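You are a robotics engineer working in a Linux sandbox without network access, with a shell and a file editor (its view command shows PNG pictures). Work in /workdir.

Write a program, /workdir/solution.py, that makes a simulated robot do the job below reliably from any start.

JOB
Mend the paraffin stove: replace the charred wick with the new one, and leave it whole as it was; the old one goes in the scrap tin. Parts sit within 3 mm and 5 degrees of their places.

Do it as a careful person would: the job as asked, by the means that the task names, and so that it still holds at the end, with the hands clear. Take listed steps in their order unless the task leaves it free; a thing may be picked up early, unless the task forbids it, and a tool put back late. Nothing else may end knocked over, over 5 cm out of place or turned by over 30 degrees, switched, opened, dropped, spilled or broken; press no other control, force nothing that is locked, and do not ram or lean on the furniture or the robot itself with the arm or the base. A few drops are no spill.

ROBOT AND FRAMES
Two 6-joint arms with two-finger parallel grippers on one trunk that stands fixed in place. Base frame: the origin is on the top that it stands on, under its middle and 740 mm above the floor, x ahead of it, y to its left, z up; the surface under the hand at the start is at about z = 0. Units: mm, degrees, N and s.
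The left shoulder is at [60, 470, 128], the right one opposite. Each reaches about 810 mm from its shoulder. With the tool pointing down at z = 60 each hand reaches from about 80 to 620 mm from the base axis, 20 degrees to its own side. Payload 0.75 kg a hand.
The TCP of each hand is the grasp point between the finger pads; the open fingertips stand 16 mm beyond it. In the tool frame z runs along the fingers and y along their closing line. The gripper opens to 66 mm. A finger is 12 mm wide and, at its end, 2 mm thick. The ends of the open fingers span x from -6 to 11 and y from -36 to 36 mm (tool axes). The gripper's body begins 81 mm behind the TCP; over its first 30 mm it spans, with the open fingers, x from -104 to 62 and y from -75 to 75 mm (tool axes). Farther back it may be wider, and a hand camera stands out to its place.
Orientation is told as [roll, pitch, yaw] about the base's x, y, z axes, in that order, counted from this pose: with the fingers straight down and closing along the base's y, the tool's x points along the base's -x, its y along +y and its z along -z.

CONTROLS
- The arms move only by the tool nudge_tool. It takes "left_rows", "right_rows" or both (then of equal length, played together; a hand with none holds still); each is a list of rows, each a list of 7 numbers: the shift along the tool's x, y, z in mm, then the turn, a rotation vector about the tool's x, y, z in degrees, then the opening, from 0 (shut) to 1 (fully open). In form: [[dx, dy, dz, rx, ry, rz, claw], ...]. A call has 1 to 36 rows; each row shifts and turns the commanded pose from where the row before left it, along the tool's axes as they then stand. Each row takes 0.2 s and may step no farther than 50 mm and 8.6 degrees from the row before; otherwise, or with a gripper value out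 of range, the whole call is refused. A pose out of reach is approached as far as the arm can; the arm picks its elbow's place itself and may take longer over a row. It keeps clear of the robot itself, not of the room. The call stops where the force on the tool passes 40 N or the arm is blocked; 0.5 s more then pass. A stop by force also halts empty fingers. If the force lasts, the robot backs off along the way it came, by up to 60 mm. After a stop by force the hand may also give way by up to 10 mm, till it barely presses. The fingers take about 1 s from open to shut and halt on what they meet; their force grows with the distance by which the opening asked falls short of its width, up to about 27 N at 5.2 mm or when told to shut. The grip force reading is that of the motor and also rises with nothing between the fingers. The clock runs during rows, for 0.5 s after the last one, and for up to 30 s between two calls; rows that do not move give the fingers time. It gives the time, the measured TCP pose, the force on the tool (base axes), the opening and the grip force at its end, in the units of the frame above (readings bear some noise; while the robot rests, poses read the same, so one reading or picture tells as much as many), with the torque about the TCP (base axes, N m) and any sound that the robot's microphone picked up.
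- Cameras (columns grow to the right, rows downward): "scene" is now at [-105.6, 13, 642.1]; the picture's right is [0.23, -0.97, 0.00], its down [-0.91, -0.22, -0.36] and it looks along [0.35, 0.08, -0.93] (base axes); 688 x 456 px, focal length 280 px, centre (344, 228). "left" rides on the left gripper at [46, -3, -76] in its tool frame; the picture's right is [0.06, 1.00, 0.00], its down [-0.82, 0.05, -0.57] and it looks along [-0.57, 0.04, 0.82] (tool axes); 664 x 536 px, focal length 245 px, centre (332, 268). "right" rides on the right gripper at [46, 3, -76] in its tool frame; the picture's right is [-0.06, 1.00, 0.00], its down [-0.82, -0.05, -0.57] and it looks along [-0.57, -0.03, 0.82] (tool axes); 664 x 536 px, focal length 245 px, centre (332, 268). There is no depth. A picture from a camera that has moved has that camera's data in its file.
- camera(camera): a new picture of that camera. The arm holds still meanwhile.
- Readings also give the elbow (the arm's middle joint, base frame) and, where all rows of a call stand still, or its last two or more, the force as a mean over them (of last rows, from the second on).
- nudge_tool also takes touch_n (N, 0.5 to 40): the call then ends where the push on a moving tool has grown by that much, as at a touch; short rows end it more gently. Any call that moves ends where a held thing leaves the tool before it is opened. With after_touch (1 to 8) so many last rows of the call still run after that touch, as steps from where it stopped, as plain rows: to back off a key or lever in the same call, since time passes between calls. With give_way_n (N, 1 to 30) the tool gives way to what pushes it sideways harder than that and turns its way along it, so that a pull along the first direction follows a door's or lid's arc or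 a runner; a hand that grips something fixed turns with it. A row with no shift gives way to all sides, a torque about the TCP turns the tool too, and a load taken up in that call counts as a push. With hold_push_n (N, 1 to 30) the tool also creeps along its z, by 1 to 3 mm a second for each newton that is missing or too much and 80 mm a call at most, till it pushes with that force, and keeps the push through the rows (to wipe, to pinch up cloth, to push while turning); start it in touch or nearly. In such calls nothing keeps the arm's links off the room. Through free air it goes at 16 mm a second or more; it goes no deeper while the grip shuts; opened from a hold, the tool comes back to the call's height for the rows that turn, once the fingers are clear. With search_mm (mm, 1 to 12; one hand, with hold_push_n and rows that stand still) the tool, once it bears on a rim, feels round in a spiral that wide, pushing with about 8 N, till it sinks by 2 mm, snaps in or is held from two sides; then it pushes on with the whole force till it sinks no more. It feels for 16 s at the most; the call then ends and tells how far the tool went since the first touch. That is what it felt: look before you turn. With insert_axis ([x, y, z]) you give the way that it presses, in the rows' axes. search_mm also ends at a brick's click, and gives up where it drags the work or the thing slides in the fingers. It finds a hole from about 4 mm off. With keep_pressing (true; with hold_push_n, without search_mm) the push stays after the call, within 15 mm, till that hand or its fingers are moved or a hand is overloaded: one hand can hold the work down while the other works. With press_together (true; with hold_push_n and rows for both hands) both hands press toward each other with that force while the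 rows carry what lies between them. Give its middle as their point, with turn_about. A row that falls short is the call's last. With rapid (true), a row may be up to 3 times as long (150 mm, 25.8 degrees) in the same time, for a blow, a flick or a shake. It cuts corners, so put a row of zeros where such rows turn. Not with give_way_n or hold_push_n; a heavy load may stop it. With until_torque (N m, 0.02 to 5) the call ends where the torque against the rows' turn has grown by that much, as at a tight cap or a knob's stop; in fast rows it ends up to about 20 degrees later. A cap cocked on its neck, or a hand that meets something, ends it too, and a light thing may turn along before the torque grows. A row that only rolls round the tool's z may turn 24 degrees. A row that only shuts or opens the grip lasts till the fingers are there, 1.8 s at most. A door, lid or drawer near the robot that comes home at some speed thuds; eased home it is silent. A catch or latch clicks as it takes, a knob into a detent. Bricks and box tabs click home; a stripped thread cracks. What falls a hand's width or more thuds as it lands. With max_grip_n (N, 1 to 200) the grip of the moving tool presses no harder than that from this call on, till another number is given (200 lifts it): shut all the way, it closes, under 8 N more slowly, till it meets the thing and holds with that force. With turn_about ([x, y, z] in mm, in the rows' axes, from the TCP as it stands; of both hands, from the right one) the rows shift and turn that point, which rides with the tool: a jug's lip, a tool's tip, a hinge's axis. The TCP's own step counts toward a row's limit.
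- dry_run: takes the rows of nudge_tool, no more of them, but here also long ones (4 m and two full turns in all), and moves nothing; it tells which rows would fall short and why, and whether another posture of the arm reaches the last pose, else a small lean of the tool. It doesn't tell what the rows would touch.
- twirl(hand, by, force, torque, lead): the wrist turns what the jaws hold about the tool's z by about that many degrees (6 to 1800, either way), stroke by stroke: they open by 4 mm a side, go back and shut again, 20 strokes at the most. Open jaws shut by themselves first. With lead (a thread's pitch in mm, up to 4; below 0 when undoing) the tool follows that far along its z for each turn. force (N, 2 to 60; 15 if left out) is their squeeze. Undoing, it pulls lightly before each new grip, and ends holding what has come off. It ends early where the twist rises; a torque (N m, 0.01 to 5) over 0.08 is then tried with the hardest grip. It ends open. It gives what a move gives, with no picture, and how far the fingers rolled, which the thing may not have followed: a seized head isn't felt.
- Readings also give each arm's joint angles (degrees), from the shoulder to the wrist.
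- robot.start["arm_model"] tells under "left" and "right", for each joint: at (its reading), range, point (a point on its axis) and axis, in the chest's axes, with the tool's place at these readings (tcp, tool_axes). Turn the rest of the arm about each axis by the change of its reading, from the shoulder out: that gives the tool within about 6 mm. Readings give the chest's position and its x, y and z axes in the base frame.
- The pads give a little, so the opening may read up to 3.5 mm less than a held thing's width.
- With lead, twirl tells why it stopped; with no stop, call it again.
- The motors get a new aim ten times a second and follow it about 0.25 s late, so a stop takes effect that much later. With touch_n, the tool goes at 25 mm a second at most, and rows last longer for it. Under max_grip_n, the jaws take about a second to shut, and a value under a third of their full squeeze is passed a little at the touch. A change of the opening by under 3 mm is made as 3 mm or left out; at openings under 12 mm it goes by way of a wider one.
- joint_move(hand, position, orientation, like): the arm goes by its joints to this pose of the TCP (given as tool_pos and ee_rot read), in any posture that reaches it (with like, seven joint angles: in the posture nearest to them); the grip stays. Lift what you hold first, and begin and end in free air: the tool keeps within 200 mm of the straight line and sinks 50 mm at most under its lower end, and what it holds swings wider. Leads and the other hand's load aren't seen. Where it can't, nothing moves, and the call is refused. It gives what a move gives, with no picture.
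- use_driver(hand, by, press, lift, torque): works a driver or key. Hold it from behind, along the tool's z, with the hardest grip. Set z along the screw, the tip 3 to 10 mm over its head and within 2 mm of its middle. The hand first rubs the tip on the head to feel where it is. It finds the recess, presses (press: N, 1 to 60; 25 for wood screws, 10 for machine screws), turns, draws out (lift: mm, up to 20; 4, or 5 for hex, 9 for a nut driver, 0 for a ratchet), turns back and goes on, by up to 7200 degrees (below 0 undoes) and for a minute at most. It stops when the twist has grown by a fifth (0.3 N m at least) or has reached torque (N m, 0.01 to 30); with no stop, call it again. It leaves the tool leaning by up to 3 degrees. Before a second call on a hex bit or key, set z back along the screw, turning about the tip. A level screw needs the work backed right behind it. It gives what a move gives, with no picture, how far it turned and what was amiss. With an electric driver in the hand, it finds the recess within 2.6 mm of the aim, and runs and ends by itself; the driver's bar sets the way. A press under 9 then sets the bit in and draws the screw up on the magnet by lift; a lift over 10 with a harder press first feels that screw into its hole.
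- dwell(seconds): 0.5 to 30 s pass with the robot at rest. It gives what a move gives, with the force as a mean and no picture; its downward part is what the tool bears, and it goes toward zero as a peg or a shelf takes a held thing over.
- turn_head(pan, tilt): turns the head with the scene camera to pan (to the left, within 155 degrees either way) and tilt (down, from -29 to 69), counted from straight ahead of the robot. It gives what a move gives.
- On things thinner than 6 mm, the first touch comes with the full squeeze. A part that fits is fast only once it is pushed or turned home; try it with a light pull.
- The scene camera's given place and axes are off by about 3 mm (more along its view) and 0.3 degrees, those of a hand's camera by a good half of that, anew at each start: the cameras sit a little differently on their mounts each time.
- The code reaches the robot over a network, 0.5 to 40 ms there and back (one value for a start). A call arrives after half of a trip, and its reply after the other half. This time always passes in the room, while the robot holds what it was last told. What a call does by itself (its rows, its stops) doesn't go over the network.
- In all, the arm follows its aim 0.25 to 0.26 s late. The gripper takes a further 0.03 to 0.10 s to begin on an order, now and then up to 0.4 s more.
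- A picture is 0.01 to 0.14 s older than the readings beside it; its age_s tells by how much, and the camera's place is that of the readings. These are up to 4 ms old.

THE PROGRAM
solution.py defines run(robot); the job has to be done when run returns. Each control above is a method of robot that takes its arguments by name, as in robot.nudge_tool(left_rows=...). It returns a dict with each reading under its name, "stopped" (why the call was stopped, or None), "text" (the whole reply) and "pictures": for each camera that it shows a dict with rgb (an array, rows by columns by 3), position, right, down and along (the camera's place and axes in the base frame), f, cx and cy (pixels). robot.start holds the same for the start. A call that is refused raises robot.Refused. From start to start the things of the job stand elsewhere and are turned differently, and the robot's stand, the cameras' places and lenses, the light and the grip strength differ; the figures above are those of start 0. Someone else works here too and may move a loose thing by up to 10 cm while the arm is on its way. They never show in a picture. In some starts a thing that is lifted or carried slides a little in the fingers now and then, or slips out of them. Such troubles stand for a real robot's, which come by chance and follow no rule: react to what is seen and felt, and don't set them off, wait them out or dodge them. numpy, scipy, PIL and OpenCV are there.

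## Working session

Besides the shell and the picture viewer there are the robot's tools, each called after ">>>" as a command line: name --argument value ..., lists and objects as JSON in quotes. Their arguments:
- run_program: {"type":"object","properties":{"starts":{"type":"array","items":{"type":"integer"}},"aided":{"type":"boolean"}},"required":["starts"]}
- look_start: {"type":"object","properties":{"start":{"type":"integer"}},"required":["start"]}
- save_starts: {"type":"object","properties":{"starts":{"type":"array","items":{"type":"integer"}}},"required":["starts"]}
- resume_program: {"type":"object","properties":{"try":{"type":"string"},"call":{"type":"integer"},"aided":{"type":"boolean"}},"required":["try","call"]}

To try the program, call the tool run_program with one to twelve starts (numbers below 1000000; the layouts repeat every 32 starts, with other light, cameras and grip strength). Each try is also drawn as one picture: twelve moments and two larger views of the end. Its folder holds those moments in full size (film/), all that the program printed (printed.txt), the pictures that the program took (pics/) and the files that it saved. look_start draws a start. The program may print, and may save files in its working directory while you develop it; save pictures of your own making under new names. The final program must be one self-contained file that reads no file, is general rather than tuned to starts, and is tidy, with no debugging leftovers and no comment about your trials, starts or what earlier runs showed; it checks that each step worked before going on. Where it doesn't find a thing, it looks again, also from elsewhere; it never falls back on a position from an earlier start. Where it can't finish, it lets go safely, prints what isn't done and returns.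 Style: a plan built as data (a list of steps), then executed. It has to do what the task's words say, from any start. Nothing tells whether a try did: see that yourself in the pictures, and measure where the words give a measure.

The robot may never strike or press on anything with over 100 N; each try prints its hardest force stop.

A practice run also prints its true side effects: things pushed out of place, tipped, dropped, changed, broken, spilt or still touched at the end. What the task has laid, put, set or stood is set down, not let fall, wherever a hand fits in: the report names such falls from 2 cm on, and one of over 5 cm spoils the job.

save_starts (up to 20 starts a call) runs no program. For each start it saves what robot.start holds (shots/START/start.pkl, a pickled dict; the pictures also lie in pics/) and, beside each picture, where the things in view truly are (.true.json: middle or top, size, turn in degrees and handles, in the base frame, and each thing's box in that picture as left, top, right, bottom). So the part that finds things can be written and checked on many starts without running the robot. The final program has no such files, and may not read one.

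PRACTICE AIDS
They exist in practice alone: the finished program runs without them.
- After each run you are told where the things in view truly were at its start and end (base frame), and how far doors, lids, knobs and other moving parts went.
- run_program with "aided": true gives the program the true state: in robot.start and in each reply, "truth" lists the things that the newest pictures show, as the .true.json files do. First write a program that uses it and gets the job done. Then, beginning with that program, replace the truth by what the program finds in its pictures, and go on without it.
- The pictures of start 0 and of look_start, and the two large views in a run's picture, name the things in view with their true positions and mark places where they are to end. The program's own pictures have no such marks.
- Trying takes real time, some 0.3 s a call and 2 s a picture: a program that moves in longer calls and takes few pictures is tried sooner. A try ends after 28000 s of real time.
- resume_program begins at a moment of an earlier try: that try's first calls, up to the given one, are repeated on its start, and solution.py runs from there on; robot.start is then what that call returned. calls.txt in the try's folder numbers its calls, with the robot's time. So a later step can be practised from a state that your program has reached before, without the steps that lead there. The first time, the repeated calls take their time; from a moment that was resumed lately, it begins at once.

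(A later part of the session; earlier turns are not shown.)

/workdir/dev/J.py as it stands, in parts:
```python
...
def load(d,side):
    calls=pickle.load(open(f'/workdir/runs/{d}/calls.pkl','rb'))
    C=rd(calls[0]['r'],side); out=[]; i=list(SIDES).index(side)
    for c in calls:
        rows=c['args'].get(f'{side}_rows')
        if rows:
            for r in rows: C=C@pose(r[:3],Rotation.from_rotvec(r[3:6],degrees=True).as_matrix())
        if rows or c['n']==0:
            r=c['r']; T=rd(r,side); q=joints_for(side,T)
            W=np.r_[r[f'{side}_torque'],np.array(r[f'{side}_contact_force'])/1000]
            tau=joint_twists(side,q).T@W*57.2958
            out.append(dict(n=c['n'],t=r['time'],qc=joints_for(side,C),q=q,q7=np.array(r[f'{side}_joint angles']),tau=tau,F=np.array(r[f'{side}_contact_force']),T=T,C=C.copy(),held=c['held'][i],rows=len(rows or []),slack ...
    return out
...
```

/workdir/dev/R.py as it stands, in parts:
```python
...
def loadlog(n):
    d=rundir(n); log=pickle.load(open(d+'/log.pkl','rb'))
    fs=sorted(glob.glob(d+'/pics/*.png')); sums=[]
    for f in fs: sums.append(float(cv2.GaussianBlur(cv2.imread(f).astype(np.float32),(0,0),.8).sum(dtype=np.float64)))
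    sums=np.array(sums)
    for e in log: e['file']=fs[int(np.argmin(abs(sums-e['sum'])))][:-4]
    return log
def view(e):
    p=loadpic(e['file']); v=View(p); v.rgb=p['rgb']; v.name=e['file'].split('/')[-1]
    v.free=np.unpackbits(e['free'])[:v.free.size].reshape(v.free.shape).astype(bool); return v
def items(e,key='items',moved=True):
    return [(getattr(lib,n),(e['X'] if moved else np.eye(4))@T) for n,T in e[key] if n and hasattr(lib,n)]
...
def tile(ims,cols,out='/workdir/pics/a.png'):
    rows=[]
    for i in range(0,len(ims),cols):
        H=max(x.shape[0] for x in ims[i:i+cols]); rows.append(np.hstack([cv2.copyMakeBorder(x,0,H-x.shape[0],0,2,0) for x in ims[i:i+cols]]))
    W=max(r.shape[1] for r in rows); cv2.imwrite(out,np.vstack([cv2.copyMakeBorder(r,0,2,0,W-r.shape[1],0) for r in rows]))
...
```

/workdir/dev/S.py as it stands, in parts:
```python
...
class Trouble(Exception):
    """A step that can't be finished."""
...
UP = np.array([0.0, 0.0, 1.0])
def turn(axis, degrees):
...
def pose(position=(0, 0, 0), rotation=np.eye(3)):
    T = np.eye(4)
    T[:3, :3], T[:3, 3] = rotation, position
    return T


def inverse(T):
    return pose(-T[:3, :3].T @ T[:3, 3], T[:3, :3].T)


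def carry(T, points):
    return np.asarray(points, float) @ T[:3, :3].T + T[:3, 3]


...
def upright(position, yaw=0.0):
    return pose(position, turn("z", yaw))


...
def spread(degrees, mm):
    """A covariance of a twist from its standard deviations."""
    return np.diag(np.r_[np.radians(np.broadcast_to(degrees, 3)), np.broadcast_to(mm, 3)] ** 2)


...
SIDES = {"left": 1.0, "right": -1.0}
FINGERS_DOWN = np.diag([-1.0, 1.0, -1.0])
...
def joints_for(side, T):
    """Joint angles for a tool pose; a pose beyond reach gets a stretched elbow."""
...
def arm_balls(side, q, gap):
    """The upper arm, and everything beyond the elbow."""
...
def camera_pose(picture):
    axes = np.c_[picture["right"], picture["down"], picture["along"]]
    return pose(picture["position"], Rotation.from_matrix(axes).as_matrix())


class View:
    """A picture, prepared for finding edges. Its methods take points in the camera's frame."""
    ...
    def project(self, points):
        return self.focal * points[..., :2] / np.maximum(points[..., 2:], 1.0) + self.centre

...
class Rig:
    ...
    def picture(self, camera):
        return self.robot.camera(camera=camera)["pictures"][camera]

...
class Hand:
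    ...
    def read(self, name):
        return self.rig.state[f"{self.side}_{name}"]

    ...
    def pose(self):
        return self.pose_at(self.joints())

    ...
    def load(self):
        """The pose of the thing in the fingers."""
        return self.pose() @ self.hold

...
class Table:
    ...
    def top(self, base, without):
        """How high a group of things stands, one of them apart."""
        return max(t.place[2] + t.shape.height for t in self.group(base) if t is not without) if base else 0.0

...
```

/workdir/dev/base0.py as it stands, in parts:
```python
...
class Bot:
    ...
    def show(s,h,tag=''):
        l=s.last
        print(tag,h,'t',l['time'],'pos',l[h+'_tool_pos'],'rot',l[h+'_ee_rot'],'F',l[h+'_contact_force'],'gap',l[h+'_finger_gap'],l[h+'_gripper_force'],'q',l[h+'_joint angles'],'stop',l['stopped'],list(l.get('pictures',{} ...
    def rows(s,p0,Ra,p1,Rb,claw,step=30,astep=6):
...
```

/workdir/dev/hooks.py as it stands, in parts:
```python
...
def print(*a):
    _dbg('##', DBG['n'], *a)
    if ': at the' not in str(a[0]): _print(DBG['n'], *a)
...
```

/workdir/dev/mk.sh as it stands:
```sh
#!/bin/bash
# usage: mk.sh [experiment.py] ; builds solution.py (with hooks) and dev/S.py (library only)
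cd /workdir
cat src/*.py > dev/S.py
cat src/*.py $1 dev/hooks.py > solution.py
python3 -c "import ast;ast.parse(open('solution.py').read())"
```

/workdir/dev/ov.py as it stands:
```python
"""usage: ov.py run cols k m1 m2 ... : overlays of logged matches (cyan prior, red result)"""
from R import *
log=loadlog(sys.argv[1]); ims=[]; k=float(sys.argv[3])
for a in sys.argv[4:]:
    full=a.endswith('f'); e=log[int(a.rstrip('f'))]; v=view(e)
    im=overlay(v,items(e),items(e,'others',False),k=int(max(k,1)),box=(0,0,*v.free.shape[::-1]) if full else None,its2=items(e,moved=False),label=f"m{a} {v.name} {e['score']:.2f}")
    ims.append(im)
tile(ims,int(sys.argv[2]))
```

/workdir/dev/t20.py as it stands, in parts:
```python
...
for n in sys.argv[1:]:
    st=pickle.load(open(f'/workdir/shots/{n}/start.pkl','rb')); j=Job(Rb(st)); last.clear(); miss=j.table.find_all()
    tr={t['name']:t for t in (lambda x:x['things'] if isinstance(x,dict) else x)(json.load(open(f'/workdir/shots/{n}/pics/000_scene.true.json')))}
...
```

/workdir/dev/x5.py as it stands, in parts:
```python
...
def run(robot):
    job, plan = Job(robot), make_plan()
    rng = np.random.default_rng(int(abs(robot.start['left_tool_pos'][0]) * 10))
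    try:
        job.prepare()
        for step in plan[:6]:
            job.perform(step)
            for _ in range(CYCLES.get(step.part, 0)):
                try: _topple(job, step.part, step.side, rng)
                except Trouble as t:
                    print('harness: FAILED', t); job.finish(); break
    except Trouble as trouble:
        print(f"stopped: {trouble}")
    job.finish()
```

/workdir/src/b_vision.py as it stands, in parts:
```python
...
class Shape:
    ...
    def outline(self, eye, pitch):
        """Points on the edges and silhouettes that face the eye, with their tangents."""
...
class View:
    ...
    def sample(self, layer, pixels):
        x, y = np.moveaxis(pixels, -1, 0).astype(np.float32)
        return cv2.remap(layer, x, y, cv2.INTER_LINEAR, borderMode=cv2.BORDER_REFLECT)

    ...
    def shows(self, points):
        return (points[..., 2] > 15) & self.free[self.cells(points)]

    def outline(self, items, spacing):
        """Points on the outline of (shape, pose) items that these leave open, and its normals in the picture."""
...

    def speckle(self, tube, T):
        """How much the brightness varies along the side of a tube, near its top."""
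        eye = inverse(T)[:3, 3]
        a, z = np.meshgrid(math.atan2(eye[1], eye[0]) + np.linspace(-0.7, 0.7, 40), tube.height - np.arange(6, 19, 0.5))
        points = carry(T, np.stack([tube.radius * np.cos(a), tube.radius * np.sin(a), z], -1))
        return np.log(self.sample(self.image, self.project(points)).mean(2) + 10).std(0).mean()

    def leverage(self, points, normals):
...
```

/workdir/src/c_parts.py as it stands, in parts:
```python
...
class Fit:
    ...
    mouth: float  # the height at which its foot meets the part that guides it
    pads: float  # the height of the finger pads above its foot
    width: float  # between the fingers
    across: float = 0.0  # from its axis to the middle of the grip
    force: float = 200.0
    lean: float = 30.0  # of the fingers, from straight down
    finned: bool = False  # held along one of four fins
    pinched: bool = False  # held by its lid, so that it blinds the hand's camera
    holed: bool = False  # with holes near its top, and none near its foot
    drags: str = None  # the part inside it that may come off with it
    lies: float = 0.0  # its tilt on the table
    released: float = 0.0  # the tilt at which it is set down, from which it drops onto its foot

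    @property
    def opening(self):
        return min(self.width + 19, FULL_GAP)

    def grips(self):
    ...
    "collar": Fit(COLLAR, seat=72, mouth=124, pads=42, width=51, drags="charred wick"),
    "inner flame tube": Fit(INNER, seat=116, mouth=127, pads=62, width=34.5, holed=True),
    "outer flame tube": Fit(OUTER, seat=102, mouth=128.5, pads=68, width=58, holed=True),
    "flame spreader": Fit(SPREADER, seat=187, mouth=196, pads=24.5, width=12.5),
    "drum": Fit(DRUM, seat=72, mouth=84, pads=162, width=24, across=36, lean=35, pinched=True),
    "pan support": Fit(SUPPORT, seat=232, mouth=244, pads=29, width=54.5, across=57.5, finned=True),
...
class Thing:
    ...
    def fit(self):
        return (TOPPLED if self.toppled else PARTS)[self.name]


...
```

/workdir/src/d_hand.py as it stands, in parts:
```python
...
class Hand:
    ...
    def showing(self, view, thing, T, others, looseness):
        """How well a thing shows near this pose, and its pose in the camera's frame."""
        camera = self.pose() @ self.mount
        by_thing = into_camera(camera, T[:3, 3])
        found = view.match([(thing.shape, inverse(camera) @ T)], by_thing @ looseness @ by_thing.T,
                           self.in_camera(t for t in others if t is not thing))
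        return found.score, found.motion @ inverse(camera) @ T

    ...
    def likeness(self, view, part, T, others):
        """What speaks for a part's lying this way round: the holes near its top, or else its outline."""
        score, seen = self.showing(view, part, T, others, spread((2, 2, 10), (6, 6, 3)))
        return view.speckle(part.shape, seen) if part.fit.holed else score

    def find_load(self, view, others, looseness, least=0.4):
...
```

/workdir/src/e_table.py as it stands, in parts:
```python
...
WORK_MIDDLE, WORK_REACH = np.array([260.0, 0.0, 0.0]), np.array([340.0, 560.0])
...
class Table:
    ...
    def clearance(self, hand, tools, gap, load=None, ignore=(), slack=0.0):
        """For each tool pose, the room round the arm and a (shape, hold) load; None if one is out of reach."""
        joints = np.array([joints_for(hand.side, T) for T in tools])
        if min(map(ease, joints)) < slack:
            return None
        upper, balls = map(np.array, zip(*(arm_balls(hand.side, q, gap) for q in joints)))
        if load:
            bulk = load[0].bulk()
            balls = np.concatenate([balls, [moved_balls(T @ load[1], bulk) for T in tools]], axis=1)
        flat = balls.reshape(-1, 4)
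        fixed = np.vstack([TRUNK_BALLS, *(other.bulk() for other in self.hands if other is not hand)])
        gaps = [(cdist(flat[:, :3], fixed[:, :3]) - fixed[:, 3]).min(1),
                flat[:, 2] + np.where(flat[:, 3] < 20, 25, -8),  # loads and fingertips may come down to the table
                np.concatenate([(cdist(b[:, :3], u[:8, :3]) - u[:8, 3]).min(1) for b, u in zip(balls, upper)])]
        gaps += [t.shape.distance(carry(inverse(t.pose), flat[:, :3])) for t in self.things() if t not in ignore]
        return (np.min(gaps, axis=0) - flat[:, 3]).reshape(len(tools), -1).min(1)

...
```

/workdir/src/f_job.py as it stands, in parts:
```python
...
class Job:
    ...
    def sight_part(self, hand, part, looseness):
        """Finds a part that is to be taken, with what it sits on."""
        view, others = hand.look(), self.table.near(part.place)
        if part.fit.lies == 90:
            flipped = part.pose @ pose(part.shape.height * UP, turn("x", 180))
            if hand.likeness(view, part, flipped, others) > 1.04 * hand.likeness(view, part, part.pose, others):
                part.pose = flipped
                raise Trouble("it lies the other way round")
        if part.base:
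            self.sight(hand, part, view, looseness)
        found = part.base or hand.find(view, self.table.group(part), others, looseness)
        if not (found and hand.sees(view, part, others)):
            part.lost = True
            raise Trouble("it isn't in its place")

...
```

```bash
cd /workdir && awk '/160 the drum has slipped/{f=1} f{print; n++} n>26{exit}' runs/032_start9/debug.txt | grep -v "stops so far"| cut -c1-170; echo; awk '/497 the collar has slipped/{f=1} f{print; n++} n>100{exit}' runs/032_start9/debug.txt | grep -v "stops so far"| cut -c1-170; echo; awk '/675 the collar has slipped/{f=1} f{print; n++} n>130{exit}' runs/032_start4/debug.txt | grep -v "'scene') [^C]" | cut -c1-150
```

```text
## 160 the drum has slipped out
   160-161 l set_gap  pad [297.1 563.1 227.7] lag [ 0.  -0.4 -0.2] F [ 1. -1.  1.] gap 42.7
        T stove drum (299, 672, 49, -10, 90)
        m71 (162, 'left') DRU sc 0.12 seen 0.39 sur 3.5 rot 0.5 d [12.48  2.44 -9.82]
   162-163 l set_gap  pad [296.9 563.1 228.2] lag [ 0.  -0.4 -0.2] F [ 1. -0. -0.] gap 42.7
   163-164 l travel  pad [251.7 419.6 339.1] lag [ 0.7 -0.2 -0.3] F [3. 0. 7.] gap 42.7
        m72 (165, 'scene') TAN+OUT+COL sc 0.77 seen 0.85 sur 0.5 rot 0.2 d [-0.05 -0.39 -1.14]
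        m73 (165, 'scene') LEA sc 0.94 seen 0.98 sur 1.3 rot 0.3 d [-0.09 -0.02 -3.43]
        m74 (165, 'scene') TIN sc 0.66 seen 1.00 sur 0.0 rot 0.1 d [ 0.04 -0.02 -0.06]
        m75 (165, 'scene') WIC sc 0.68 seen 1.00 sur 0.0 rot 0.0 d [-0.07 -0.08 -0.23]
        m76 (165, 'scene') SUP sc 0.75 seen 1.00 sur 2.6 rot 0.2 d [ 5.26 -1.44 -1.17]
        m77 (166, 'scene') DRU sc 0.17 seen 0.60 sur 0.1 rot 0.0 d [ 0.44 -0.77  0.42]
== 166 drum->table left cost 8.6 lean 45 az 28 1 from [286. 580.  49.] goal [310. 660.   0.] yaw 45
## 167    !! call 167 stopped: stopped in row 20 (left hand): the force on the tool passed its limit at 57 N (the readings are from after the stop); the commanded pose is
## 167 drum: the left hand was stopped: stopped in row 20 (left hand): the force on the tool passed its limit at 57 N (the readings are from after the stop); the commande
   167-168 l relax  pad [283.4 683.7 170.2] lag [-3.2  0.8  1.1] F [ 7. 10.  1.] gap 42.7
   169-170 l set_gap  pad [283.1 683.8 170.9] lag [-3.5  0.8  1.8] F [ 8. 10.  1.] gap 42.7
   170-171 l travel  pad [246.7 414.3 335.6] lag [-4.4 -5.7 -3.8] F [-1.  1. -6.] gap 42.7
        m78 (172, 'scene') TAN+OUT+COL sc 0.75 seen 0.85 sur 0.4 rot 0.2 d [-0.03 -0.36 -1.18]
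        m79 (172, 'scene') LEA sc 0.94 seen 0.94 sur 1.3 rot 0.3 d [-0.08 -0.03 -3.44]
        m80 (172, 'scene') TIN sc 0.68 seen 1.00 sur 0.0 rot 0.0 d [0.1  0.01 0.06]
        m81 (172, 'scene') WIC sc 0.70 seen 1.00 sur 0.0 rot 0.0 d [-0.07 -0.13 -0.16]

## 497 the collar has slipped out
   497-498 r set_gap  pad [ 416.4 -446.4  100.9] lag [-0.3  1.6 -0.2] F [ 6. -1. -1.] gap 66.0
        T wick collar (444, -472, 30, -48, 90)
        m276 (499, 'right') COL sc 0.22 seen 1.00 sur 8.0 rot 0.2 d [ 9.74 21.04 -3.02]
   499-500 r set_gap  pad [ 416.4 -446.4  101. ] lag [-0.3  1.6 -0.2] F [ 5. -2. -1.] gap 66.0
   500-501 r travel  pad [ 248.4 -420.8  336.9] lag [-2.5 -1.1 -2.6] F [ 2. -0. -6.] gap 66.0
        m277 (502, 'scene') TAN+CHA sc 0.77 seen 1.00 sur 0.3 rot 0.1 d [ 0.03 -0.46 -1.53]
        m278 (502, 'scene') LEA sc 0.94 seen 0.96 sur 1.3 rot 0.3 d [-0.08  0.   -3.48]
        m279 (502, 'scene') TIN sc 0.67 seen 1.00 sur 0.0 rot 0.0 d [ 0.06 -0.03 -0.13]
        m280 (502, 'scene') WIC sc 0.69 seen 1.00 sur 0.0 rot 0.0 d [ 0.06 -0.06 -0.23]
        m281 (502, 'scene') INN sc 0.68 seen 1.00 sur 0.6 rot 0.0 d [ 2.46 -0.56 -0.62]
        m282 (502, 'scene') OUT sc 0.69 seen 1.00 sur 3.1 rot 0.0 d [ 5.55 -0.97 -2.43]
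        m283 (502, 'scene') SPR sc 0.93 seen 1.00 sur 0.6 rot 0.0 d [ 2.06 -1.8  -0.36]
        m284 (502, 'scene') SUP sc 0.75 seen 1.00 sur 2.6 rot 0.3 d [ 5.36 -1.42 -1.14]
        m285 (503, 'scene') COL sc 0.27 seen 1.00 sur 0.0 rot 0.0 d [-0.38 -0.04  0.17]
        m286 (505, 'scene') COL sc 0.27 seen 1.00 sur 0.6 rot 0.0 d [-0.85 -2.26  0.96]
        m287 (507, 'scene') COL sc 0.27 seen 1.00 sur 0.1 rot 0.0 d [-0.36 -1.08 -0.11]
        m288 (509, 'scene') COL sc 0.27 seen 1.00 sur 0.0 rot 0.0 d [-0.12 -0.15 -0.04]
   509-510 r travel  pad [ 334.9 -432.7  280.1] lag [-2.8  0.4  0.7] F [-6. -0. -6.] gap 66.0
        m289 (511, 'right') COL sc 0.30 seen 1.00 sur 7.2 rot 0.5 d [-21.74  -5.47  -6.13]
        m290 (511, 'right') COL sc 0.25 seen 1.00 sur 0.5 rot 0.0 d [ 0.33 -2.4  -0.69]
   511-512 r travel  pad [ 253.6 -420.9  338.4] lag [ 2.5 -1.2 -1.1] F [ 0. -1. -6.] gap 66.0
== 512 collar->table right cost 7.2 lean 50 az -135 116 from [ 468. -456.   30.] goal [ 430. -440.    0.] yaw 120
   512-513 r travel  pad [ 437.1 -481.5   99.5] lag [0.7 2.5 5.3] F [ 1. -1.  4.] gap 66.0
        m291 (514, 'right') COL sc 0.44 seen 1.00 sur 4.9 rot 2.7 d [ 0.93 -0.54  5.59]
        m292 (514, 'right') COL sc 0.75 seen 1.00 sur 0.2 rot 0.3 d [-1.41 -1.65 -0.36]
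        m293 (514, 'right') COL sc 0.75 seen 1.00 sur 0.2 rot 0.3 d [-1.42 -1.65 -0.33]
        m294 (514, 'right') COL sc 0.75 seen 1.00 sur 0.0 rot 0.0 d [ 0.    0.   -0.03]
   514-516 r settle  pad [ 436.5 -481.2   74.8] lag [0. 0. 0.] F [10. -3. -3.] gap 66.0
        m295 (517, 'right') COL sc 0.43 seen 1.00 sur 6.7 rot 3.5 d [2.1  0.49 6.31]
        m296 (517, 'right') COL sc 0.83 seen 1.00 sur 0.1 rot 0.6 d [-0.16 -0.67 -0.29]
        m297 (517, 'right') COL sc 0.83 seen 1.00 sur 0.3 rot 0.5 d [-0.16 -0.67 -0.25]
        m298 (517, 'right') COL sc 0.83 seen 1.00 sur 0.0 rot 0.0 d [ 0.   -0.01 -0.04]
   517-522 r creep True pad [ 436.1 -481.5   29.2] lag [-3.8  0.4 -2.5] F [-7.  2.  2.] gap 66.0
        m299 (523, 'right') COL sc 0.83 seen 1.00 sur 0.2 rot 0.3 d [ 0.29 -0.25 -0.33]
   527-528 r set_gap  pad [ 438.1 -481.9   30.3] lag [-0.  -0.1 -0.3] F [1. 1. 4.] gap 51.0
   528-534 r slide True pad [ 437.7 -482.3   80.7] lag [-2.5 -0.2 -2.1] F [ 1.  0. -8.] gap 51.0 load [ 467.6 -454.    80.2] tilt [-42.2 -38.8] yaw -138
        T wick collar (445, -472, 80, -48, 90)
        m300 (535, 'right') COL sc 0.85 seen 0.89 sur 0.2 rot 0.1 d [ 0.52 -0.28  0.1 ]
   534-535 r sight_load  pad [ 437.7 -482.2   80.9] lag [-2.5 -0.2 -2.1] F [ 1.  0. -8.] gap 51.0 load [ 468.2 -454.2   80.3] tilt [-42.2 -38.8] yaw -138
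## 536    !! call 536 stopped: stopped in row 25 (right hand): the held thing left the tool; the commanded pose is now the measured one
## 536 collar: the right hand was stopped: stopped in row 25 (right hand): the held thing left the tool; the commanded pose is now the measured one
## 537    !! call 537 heard: thud, thud
   536-537 r relax  pad [ 443.5 -451.9   79.7] lag [ 0.4 -1.2  0.4] F [ 7. -2. -2.] gap 0.0 load [ 428.2 -414.7   69.9] tilt [ 21.7 -51.5] yaw -32
## 538 the collar has slipped out
   538-539 r set_gap  pad [ 443.6 -451.9   79.8] lag [ 0.5 -1.2  0.5] F [-2.  0.  0.] gap 66.0
        T wick collar (646, -194, -702, -123, 0)
        m301 (540, 'right') COL sc 0.17 seen 1.00 sur 4.7 rot 0.1 d [ -5.21 -16.    -5.4 ]
   540-541 r set_gap  pad [ 443.7 -451.8   80.1] lag [ 0.5 -1.2  0.5] F [-1.  0. -1.] gap 66.0
   541-542 r travel  pad [ 247.8 -418.4  337.7] lag [-3.3  1.3 -1.8] F [ 2.  1. -6.] gap 66.0
        m302 (544, 'scene') TAN+CHA sc 0.76 seen 1.00 sur 0.3 rot 0.1 d [-0.08 -0.54 -1.51]
        m303 (544, 'scene') LEA sc 0.94 seen 0.96 sur 1.4 rot 0.3 d [-0.08  0.02 -3.6 ]
        m304 (544, 'scene') TIN sc 0.66 seen 1.00 sur 0.0 rot 0.1 d [0.17 0.1  0.49]
        m305 (544, 'scene') WIC sc 0.72 seen 1.00 sur 0.0 rot 0.0 d [-0.12 -0.17 -0.1 ]
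        m306 (544, 'scene') INN sc 0.69 seen 1.00 sur 0.5 rot 0.0 d [ 2.32 -0.67 -0.65]
        m307 (544, 'scene') OUT sc 0.69 seen 1.00 sur 3.0 rot 0.0 d [ 5.48 -0.98 -2.29]
        m308 (544, 'scene') SPR sc 0.93 seen 1.00 sur 0.6 rot 0.0 d [ 1.93 -1.96 -0.38]
        m309 (544, 'scene') SUP sc 0.76 seen 1.00 sur 2.6 rot 0.3 d [ 5.19 -1.62 -1.19]
        m310 (545, 'scene') COL sc 0.20 seen 1.00 sur 0.1 rot 0.0 d [-0.65 -1.18  0.13]
        m311 (547, 'scene') COL sc 0.19 seen 1.00 sur 0.0 rot 0.0 d [ 0.29 -0.45 -0.15]
        m312 (549, 'scene') COL sc 0.17 seen 1.00 sur 0.1 rot 0.0 d [-0.32 -1.22 -0.17]
        m313 (551, 'scene') COL sc 0.18 seen 1.00 sur 0.5 rot 0.0 d [-0.78 -2.3  -0.39]
   551-552 r travel  pad [ 317.7 -431.1  282.9] lag [-1.3 -0.   3.5] F [-2. -1. -1.] gap 66.0

## 675 the collar has slipped out
   675-676 r set_gap  pad [ 449.5 -347.6  108. ] lag [0.9 0.4 1.5] F [ 4.  1. -1.] gap 65.9
        T wick collar (449, -333, 30, 121, 90)
        m373 (677, 'right') COL sc 0.27 seen 1.00 sur 19.3 rot 0.4 d [-4.05 35.08 -8.79]
   677-678 r set_gap  pad [ 449.6 -348.   112.1] lag [0.9 0.4 1.5] F [5. 1. 0.] gap 65.9
   678-679 r travel  pad [ 250.3 -419.9  337.5] lag [-0.7 -0.1 -1.9] F [ 2. -0. -5.] gap 65.9
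        m382 (681, 'scene') COL sc 0.26 seen 0.95 sur 0.1 rot 0.0 d [-0.7   0.64  0.52]
== 681 collar->table right cost 5.9 lean 50 az -48 97 from [ 422. -314.   30.] goal [ 520. -270.    0.] yaw 120
   681-682 r travel  pad [ 457.6 -334.9   97.2] lag [-0.6 -0.1  3.1] F [-13.  -1.  -0.] gap 65.9
        m383 (683, 'right') COL sc 0.27 seen 1.00 sur 4.8 rot 5.4 d [-4.15 12.06 -0.25]
        m384 (683, 'right') COL sc 0.24 seen 1.00 sur 6.0 rot 7.6 d [-3.04 13.79 -0.29]
## 683 collar: it lies the other way round
   683-684 r relax  pad [ 458.1 -334.9   99. ] lag [0.5 0.1 1.3] F [ 4.  0. -2.] gap 65.9
   685-686 r set_gap  pad [ 458.1 -335.    98.9] lag [ 0.5 -0.   1.2] F [ 7.  1. -3.] gap 65.9
   686-687 r travel  pad [ 249.  -420.4  339.7] lag [-2.1 -0.6  0.2] F [ 2. -1. -3.] gap 65.9
== 688 collar->table right cost 11.7 lean 90 az -52 0 from [ 471. -342.   30.] goal [ 527.3 -342.7   29.6] yaw -165
   688-689 r travel  pad [ 435.6 -321.    98.8] lag [ 1.  -0.   4.6] F [-9. -3. -2.] gap 65.9
        m393 (690, 'right') COL sc 0.26 seen 1.00 sur 1.9 rot 1.9 d [4.27 5.25 4.63]
        m394 (690, 'right') COL sc 0.22 seen 1.00 sur 2.4 rot 5.1 d [ 7.63 -0.16  2.45]
## 690 collar: it lies the other way round
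   690-691 r relax  pad [ 436.2 -320.6  100.7] lag [0.7 0.4 1.9] F [-3. -1. -5.] gap 65.9
   692-693 r set_gap  pad [ 436.2 -320.6  100.8] lag [0.7 0.4 2. ] F [-3. -0. -5.] gap 65.9
   693-694 r travel  pad [ 248.8 -420.6  339.4] lag [-2.4 -0.8 -0.1] F [ 0.  1. -6.] gap 65.9
== 695 collar->table right cost 6.9 lean 50 az -48 97 from [ 422. -314.   30.] goal [ 520. -270.    0.] yaw 120
   695-696 r travel  pad [ 458.5 -335.5   96.8] lag [ 0.2 -0.8  2.6] F [-13.  -0.  -1.] gap 65.9
        m403 (697, 'right') COL sc 0.26 seen 1.00 sur 4.7 rot 6.4 d [-4.9  11.5  -0.31]
        m404 (697, 'right') COL sc 0.23 seen 1.00 sur 6.5 rot 5.8 d [-4.68 13.1   2.02]
## 697 collar: it lies the other way round
   697-698 r relax  pad [ 459.  -335.1   97.6] lag [0.6 0.5 0.7] F [ 2.  0. -4.] gap 65.9
   699-700 r set_gap  pad [ 459.  -335.1   97.6] lag [0.6 0.5 0.7] F [ 2.  0. -3.] gap 65.9
   700-701 r travel  pad [ 248.8 -419.   338.5] lag [-2.3  0.8 -0.9] F [ 0.  0. -5.] gap 65.9
== 702 collar->table right cost 12.7 lean 90 az -52 0 from [ 471. -342.   30.] goal [ 527.3 -342.7   29.6] yaw -165
   702-703 r travel  pad [ 434.1 -321.9   99.4] lag [-0.5 -1.   5.2] F [-8. -3. -1.] gap 65.9
        m413 (704, 'right') COL sc 0.25 seen 1.00 sur 3.7 rot 6.0 d [8.22 4.85 4.79]
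        m414 (704, 'right') COL sc 0.24 seen 1.00 sur 1.6 rot 3.3 d [ 7.08 -0.11  1.12]
## 704 collar: it lies the other way round
   704-705 r relax  pad [ 433.2 -322.4  100.2] lag [-0.8 -0.4  0.8] F [ 1.  0. -6.] gap 65.9
   706-707 r set_gap  pad [ 433.4 -322.8  100.2] lag [-0.6 -0.8  0.8] F [ 2.  1. -6.] gap 65.9
   707-708 r travel  pad [ 247.6 -421.9  338.9] lag [-3.6 -2.2 -0.6] F [ 0.  2. -6.] gap 65.9
== 709 collar->table right cost 7.8 lean 45 az 131 -61 from [ 422. -314.   30.] goal [ 420. -360.    0.] yaw 135
   709-710 r travel  pad [ 460.4 -332.2   99.9] lag [2.1 2.5 5.7] F [-14.  -1.  -1.] gap 65.9
        m423 (711, 'right') COL sc 0.30 seen 0.80 sur 4.3 rot 9.4 d [ 9.95 -1.62 -5.52]
        m424 (711, 'right') COL sc 0.25 seen 0.90 sur 3.3 rot 10.4 d [-6.68  1.21 -5.05]
## 711 collar: it lies the other way round
   711-712 r relax  pad [ 463.1 -332.4  104.1] lag [ 2.6 -0.2  4.2] F [-4.  0. -4.] gap 65.9
   713-714 r set_gap  pad [ 463.1 -332.4  104.1] lag [ 2.6 -0.2  4.2] F [-3.  0. -3.] gap 65.9
   714-715 r travel  pad [ 249.7 -419.   340. ] lag [-1.4  0.8  0.5] F [ 1. -1. -6.] gap 65.9
== 716 collar->table right cost 13.7 lean 90 az -52 0 from [ 471. -342.   30.] goal [ 527.3 -342.7   29.6] yaw -165
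   716-717 r travel  pad [ 433.5 -321.8   97.6] lag [-0.9 -0.9  3.4] F [-9. -3. -1.] gap 65.9
        m433 (718, 'right') COL sc 0.28 seen 1.00 sur 13.9 rot 11.0 d [ 6.37 16.87  9.62]
        m434 (718, 'right') COL sc 0.24 seen 1.00 sur 2.4 rot 5.7 d [7.78 0.28 1.51]
## 718 collar: it lies the other way round
   718-719 r relax  pad [ 433.1 -321.9   98. ] lag [-0.4 -0.1  0.4] F [ 3.  1. -5.] gap 65.9
   720-721 r set_gap  pad [ 433.1 -322.    98. ] lag [-0.4 -0.2  0.4] F [ 2.  0. -5.] gap 65.9
   721-722 r travel  pad [ 249.3 -419.7  340.9] lag [-1.8  0.1  1.5] F [ 0.  1. -6.] gap 65.9
== 723 collar->table right cost 7.9 lean 50 az -48 97 from [ 422. -314.   30.] goal [ 520. -270.    0.] yaw 120
   723-724 r travel  pad [ 458.1 -335.4   97.7] lag [-0.1 -0.6  3.6] F [-13.  -1.  -1.] gap 65.9
        m443 (725, 'right') COL sc 0.26 seen 1.00 sur 6.1 rot 7.6 d [-4.15 12.67 -1.77]
        m444 (725, 'right') COL sc 0.23 seen 1.00 sur 5.7 rot 9.3 d [-2.5  13.8  -0.42]
## 725 collar: it lies the other way round
   725-726 r relax  pad [ 459.2 -335.1   98.8] lag [1.1 0.3 1. ] F [ 3. -0. -4.] gap 65.9
   727-728 r set_gap  pad [ 459.2 -335.1   98.8] lag [1.1 0.3 1. ] F [ 2.  1. -4.] gap 65.9
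   728-729 r travel  pad [ 248.7 -419.4  338.2] lag [-2.4  0.3 -1.2] F [ 1. -0. -5.] gap 65.9
== 730 collar->table right cost 13.9 lean 105 az -51 7 from [ 471. -342.   30.] goal [ 544.5 -255.9   29.6] yaw -150
   730-731 r travel  pad [ 435.5 -320.5   98.9] lag [1.  0.4 4.7] F [-11.  -3.  -2.] gap 65.9
        m453 (732, 'right') COL sc 0.27 seen 1.00 sur 10.9 rot 24.9 d [4.68 9.91 2.48]
        m454 (732, 'right') COL sc 0.32 seen 1.00 sur 21.0 rot 24.9 d [-19.07   4.46   4.05]
```

View /workdir/runs/032_start9/film.png

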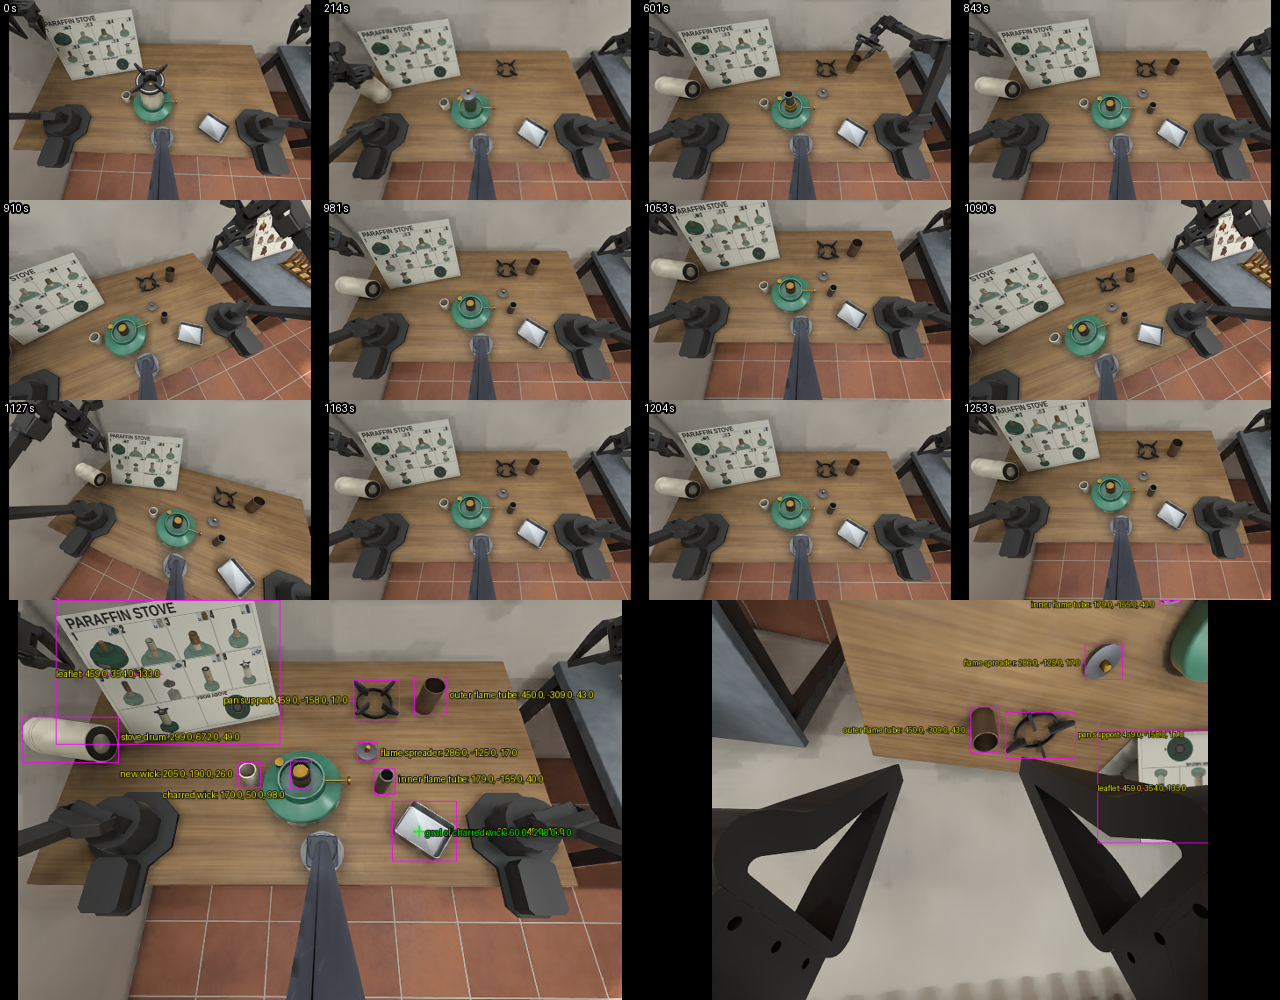

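```bash
cd /workdir/dev && cat > t24.py <<'EOF'
from R import *
ims=[]
for n in range(0,32,2):
    st=pickle.load(open(f'/workdir/shots/{n}/start.pkl','rb')); im=st['pictures']['scene']['rgb'][:,:,::-1].copy()
    v=View(st['pictures']['scene']); C=camera_pose(st['pictures']['scene'])
    for y in (-700,-600,600,700):
        p=v.project(carry(inverse(C),np.array([[0,y,0],[600,y,0]],float))).astype(int); cv2.line(im,tuple(p[0].tolist()),tuple(p[1].tolist()),(0,0,255),1)
    for x in (600,700):
        p=v.project(carry(inverse(C),np.array([[x,-600,0],[x,600,0]],float))).astype(int); cv2.line(im,tuple(p[0].tolist()),tuple(p[1].tolist()),(255,0,0),1)
    im=cv2.resize(im,None,fx=.55,fy=.55,interpolation=cv2.INTER_AREA); cv2.putText(im,str(n),(3,14),0,.5,(0,255,255),1); ims.append(im)
tile(ims,4)
for d in sorted(glob.glob('/workdir/runs/02[89]*')+glob.glob('/workdir/runs/030*')+glob.glob('/workdir/runs/032*')):
    cs=pickle.load(open(d+'/calls.pkl','rb')); hi=np.full(4,-1e9); ev=[]
    for c in cs:
        for s in SIDES:
            r=c['r']; T=pose(r[s+'_tool_pos'],Rotation.from_euler('xyz',r[s+'_ee_rot'],degrees=True).as_matrix()@FINGERS_DOWN)
            b=arm_balls(s,joints_for(s,T),r[s+'_finger_gap'])[1]
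            e=np.array([(b[:,0]+b[:,3]).max(),(-b[:,0]+b[:,3]).max(),(b[:,1]+b[:,3]).max(),(-b[:,1]+b[:,3]).max()]); hi=np.maximum(hi,e)
            if r.get('stopped') and 'force' in r['stopped'] and s in r['stopped']: ev.append((c['n'],e.round().tolist(),(b[:,2]-b[:,3]).min().round()))
    print(d.split('/')[-1],hi.round(),ev[:1],ev[-1:])
EOF
python3 t24.py; cp ../pics/a.png ../pics/b.png; python3 ov.py 032_start4 2 1 59f 60f 66f 67f
```

```text
028_start1024 [607.   9. 574. 554.] [] []
028_start10255 [670.  98. 579. 554.] [] []
028_start11280 [579. 101. 576. 577.] [] []
028_start12305 [607.  81. 554. 651.] [] []
028_start2049 [593.  82. 664. 557.] [] []
028_start3075 [613.  79. 555. 656.] [] []
028_start4104 [584. 117. 539. 555.] [] []
028_start5129 [598.  22. 538. 582.] [] []
028_start6154 [593. 183. 575. 554.] [] []
028_start7180 [596.  76. 578. 555.] [] []
028_start8205 [615.  93. 556. 648.] [] []
028_start9230 [609.  20. 579. 554.] [] []
029_start13330 [618. 141. 574. 555.] [] []
029_start14355 [605.  23. 576. 598.] [] []
029_start15380 [618.  92. 555. 662.] [] []
029_start16405 [603. 109. 580. 556.] [] []
029_start17430 [576.  14. 708. 556.] [] []
029_start18455 [606.  42. 702. 555.] [] []
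029_start19480 [615.   7. 578. 555.] [] []
029_start20506 [588.  83. 555. 616.] [] []
029_start21531 [593.  76. 574. 555.] [] []
029_start22556 [613.  68. 577. 555.] [] []
029_start23581 [608. 128. 531. 555.] [] []
029_start6154 [589. 133. 575. 554.] [] []
030_start30014 [605.  73. 573. 555.] [] []
030_start31039 [598. 120. 534. 558.] [] []
030_start32064 [609.  33. 573. 554.] [] []
030_start33089 [582.  84. 650. 555.] [] []
030_start34114 [609.  79. 577. 555.] [] []
030_start35139 [597.  78. 555. 615.] [] []
030_start36164 [576.  -4. 575. 555.] [] []
030_start37189 [608.  24. 755. 554.] [] []
030_start38214 [606.  93. 579. 555.] [] []
030_start39239 [600.  71. 555. 655.] [] []
030_start40264 [599.  89. 705. 587.] [] []
030_start41289 [589. 126. 538. 555.] [] []
032_start4 [633.  40. 740. 555.] [] []
032_start9 [631. 128. 868. 628.] [(167, [403.0, -202.0, 868.0, -670.0], np.float64(161.0))] [(274, [466.0, -272.0, -135.0, 374.0], np.float64(-13.0))]
```

View /workdir/pics/b.png

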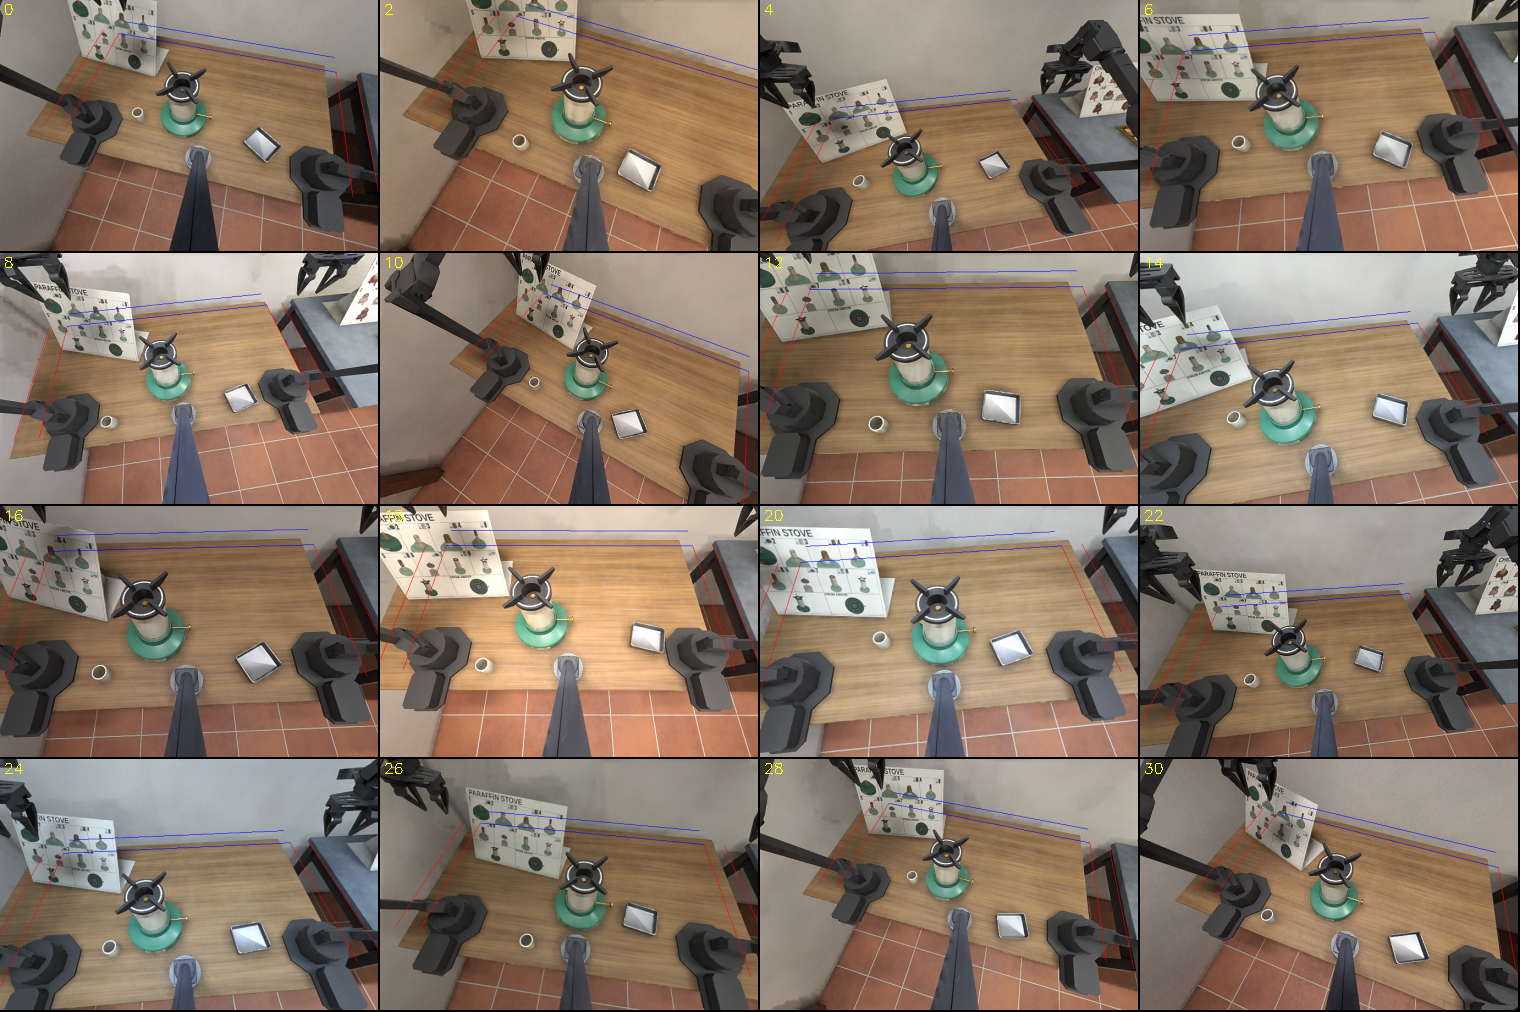

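View /workdir/pics/a.png

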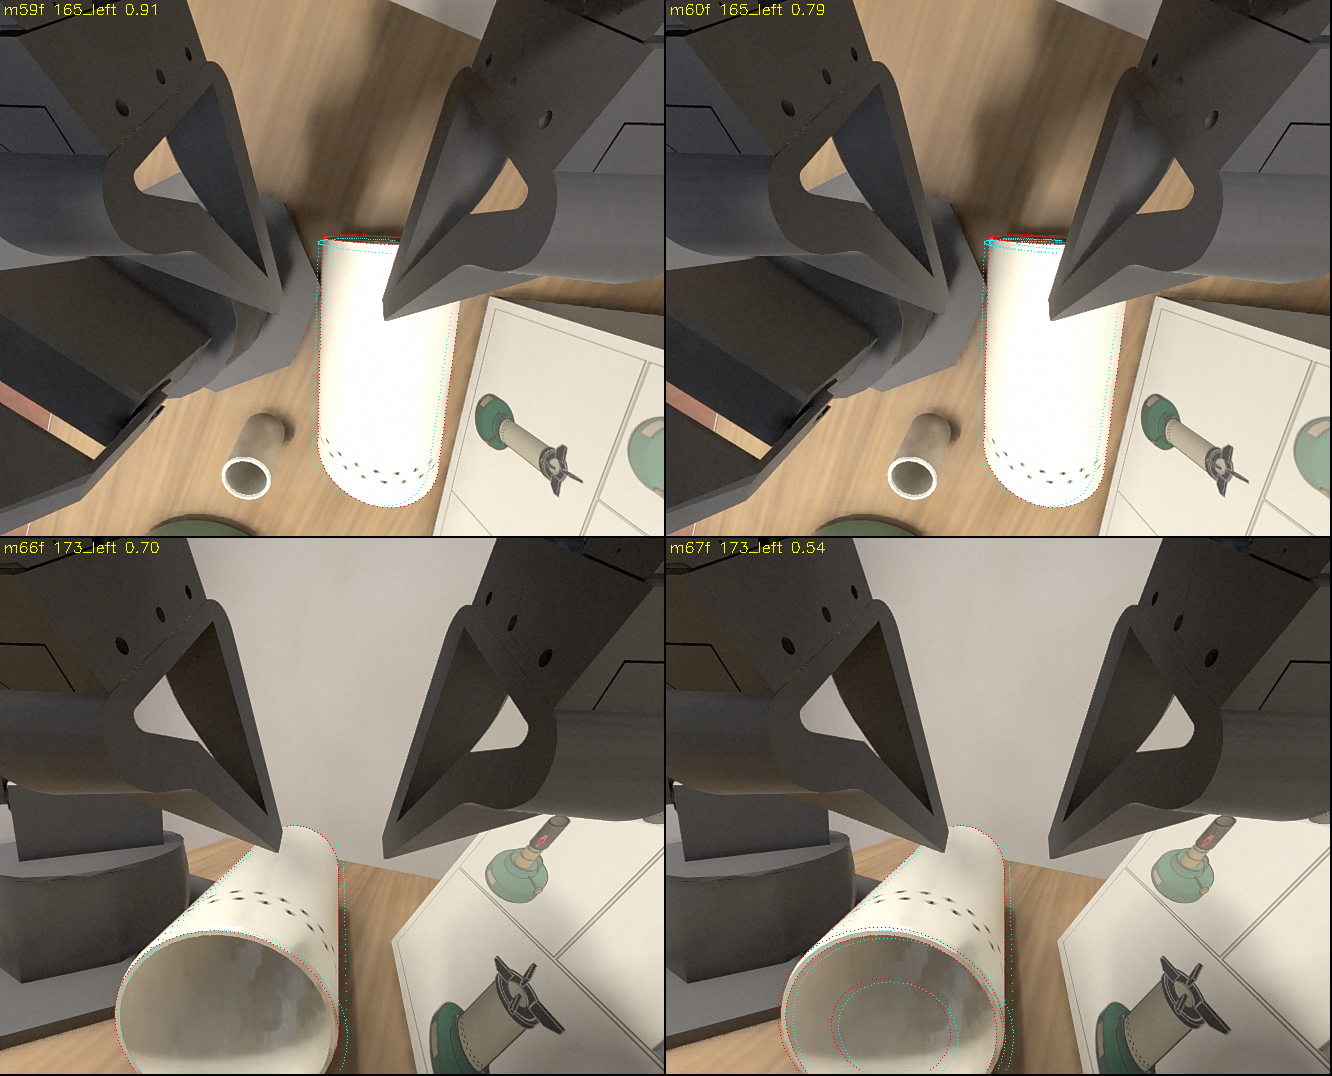

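```bash
cd /workdir && python3 - <<'EOF'
def sub(path, old, new):
    s = open(path).read()
    assert s.count(old) == 1, (path, old, s.count(old))
    open(path, 'w').write(s.replace(old, new))

sub('src/b_vision.py', '''    def speckle(self, tube, T):
        """How much the brightness varies along the side of a tube, near its top."""
        eye = inverse(T)[:3, 3]
        a, z = np.meshgrid(math.atan2(eye[1], eye[0]) + np.linspace(-0.7, 0.7, 40), tube.height - np.arange(6, 19, 0.5))
''', '''    def speckle(self, tube, T, heights):
        """How much the brightness varies along the side of a tube, between two heights."""
        eye = inverse(T)[:3, 3]
        a, z = np.meshgrid(math.atan2(eye[1], eye[0]) + np.linspace(-0.7, 0.7, 40), np.arange(*heights, 0.5))
''')
sub('src/c_parts.py', '''    holed: bool = False  # with holes near its top, and none near its foot
''', '''    holes: tuple = None  # heights between which its side has holes that its other end lacks
''')
sub('src/c_parts.py', 'width=34.5, holed=True)', 'width=34.5, holes=(61, 74))')
sub('src/c_parts.py', 'width=58, holed=True)', 'width=58, holes=(67, 80))')
EOF
bash dev/mk.sh dev/x0.py; cd dev; cat > t23.py <<'EOF'
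from R import *
log=loadlog('032_start4')
for i in (60,66,74):
    e=log[i]; v=view(e); (s,T),=items(e)
    print(i, [(h,round(float(v.speckle(s,T,(h,h+6))),3)) for h in range(4,50,4)])
    print('   ',[round(float(v.speckle(s,X,(16,32))),3) for X in (T,T@pose(s.height*UP,turn('x',180)))])
EOF
python3 t23.py
```

```text
60 [(4, 0.001), (8, 0.001), (12, 0.004), (16, 0.054), (20, 0.061), (24, 0.049), (28, 0.027), (32, 0.001), (36, 0.001), (40, 0.001), (44, 0.001), (48, 0.001)]
    [0.081, 0.098]
66 [(4, 0.01), (8, 0.009), (12, 0.007), (16, 0.012), (20, 0.092), (24, 0.095), (28, 0.072), (32, 0.024), (36, 0.005), (40, 0.005), (44, 0.006), (48, 0.006)]
    [0.123, 0.027]
74 [(4, 0.001), (8, 0.001), (12, 0.004), (16, 0.061), (20, 0.067), (24, 0.058), (28, 0.03), (32, 0.001), (36, 0.001), (40, 0.001), (44, 0.001), (48, 0.001)]
    [0.092, 0.116]
```

```bash
cd /workdir && python3 - <<'EOF'
def sub(path, old, new):
    s = open(path).read()
    assert s.count(old) == 1, (path, old, s.count(old))
    open(path, 'w').write(s.replace(old, new))

sub('src/b_vision.py', '''        return np.log(self.sample(self.image, self.project(points)).mean(2) + 10).std(0).mean()
''', '''        brightness = np.log(self.sample(self.image, self.project(points)).mean(2) + 10)
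        return np.mean(brightness.std(0) * self.shows(points).all(0))
''')
sub('src/c_parts.py', 'lean=35, pinched=True)', 'lean=35, pinched=True, holes=(16, 32))')
sub('src/d_hand.py', '''        """What speaks for a part's lying this way round: the holes near its top, or else its outline."""
        score, seen = self.showing(view, part, T, others, spread((2, 2, 10), (6, 6, 3)))
        return view.speckle(part.shape, seen) if part.fit.holed else score
''', '''        """What speaks for a part's lying about so: its outline, and the holes at one of its ends."""
        score, seen = self.showing(view, part, T, others, spread((2, 2, 10), (6, 6, 3)))
        holes = view.speckle(part.shape, seen, part.fit.holes) if part.fit.holes else 0
        return (score > 0.5) * (score + min(8 * holes, 0.4))
''')
sub('src/f_job.py', '''        if part.fit.lies == 90:
            flipped = part.pose @ pose(part.shape.height * UP, turn("x", 180))
            if hand.likeness(view, part, flipped, others) > 1.04 * hand.likeness(view, part, part.pose, others):
                part.pose = flipped
                raise Trouble("it lies the other way round")
        if part.base:
''', '''        if part.toppled:
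            middle = carry(part.pose, part.shape.height / 2 * UP)
            turned = {a: upright(middle, a) @ pose(-middle) @ part.pose for a in range(0, 360, 20)}
            best = max(turned, key=lambda a: hand.likeness(view, part, turned[a], others) + 0.08 * (a == 0))
            if best:
                part.pose = turned[best]
                raise Trouble("it lies another way than it seemed to")
        if part.base:
''')
sub('src/e_table.py', '''                flat[:, 2] + np.where''', '''                (WORK_REACH + 150 - np.abs(flat[:, :2] - WORK_MIDDLE[:2])).min(1),  # walls may stand round the table
                flat[:, 2] + np.where''')
EOF
grep -n "stopped" src/*.py; bash dev/mk.sh dev/x0.py; cd dev; python3 t23.py | grep "^   "; grep -h "stopped:" ../runs/0[12]*/printed.txt ../runs/03*/printed.txt | sed -e 's/.*hand): //' -e 's/[0-9]\+/N/g' | sort | uniq -c | sort -rn | head
```

```text
src/d_hand.py:178:            stopped = self.rig.call("nudge_tool", **{f"{self.side}_rows": rows[i:i + 36]}, **options)["stopped"]
src/d_hand.py:179:            if stopped:
src/d_hand.py:181:                raise Trouble(f"the {self.side} hand was stopped: {stopped}")
src/f_job.py:503:        print(f"stopped: {trouble}")
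    [0.081, 0.005]
    [0.123, 0.007]
    [0.092, 0.005]
     34 the held thing left the tool; the commanded pose is now the measured one
     22 the force on the tool passed its limit at N N (the readings are from after the stop); the commanded pose is now the measured one
      2 N stopped: the drum doesn't get to the table
      2 N stopped: the drum doesn't get to the stove
      1 N stopped: the new wick doesn't get to the stove
      1 N stopped: the flame spreader doesn't get to the stove
      1 N stopped: the charred wick doesn't get to the scrap tin
```

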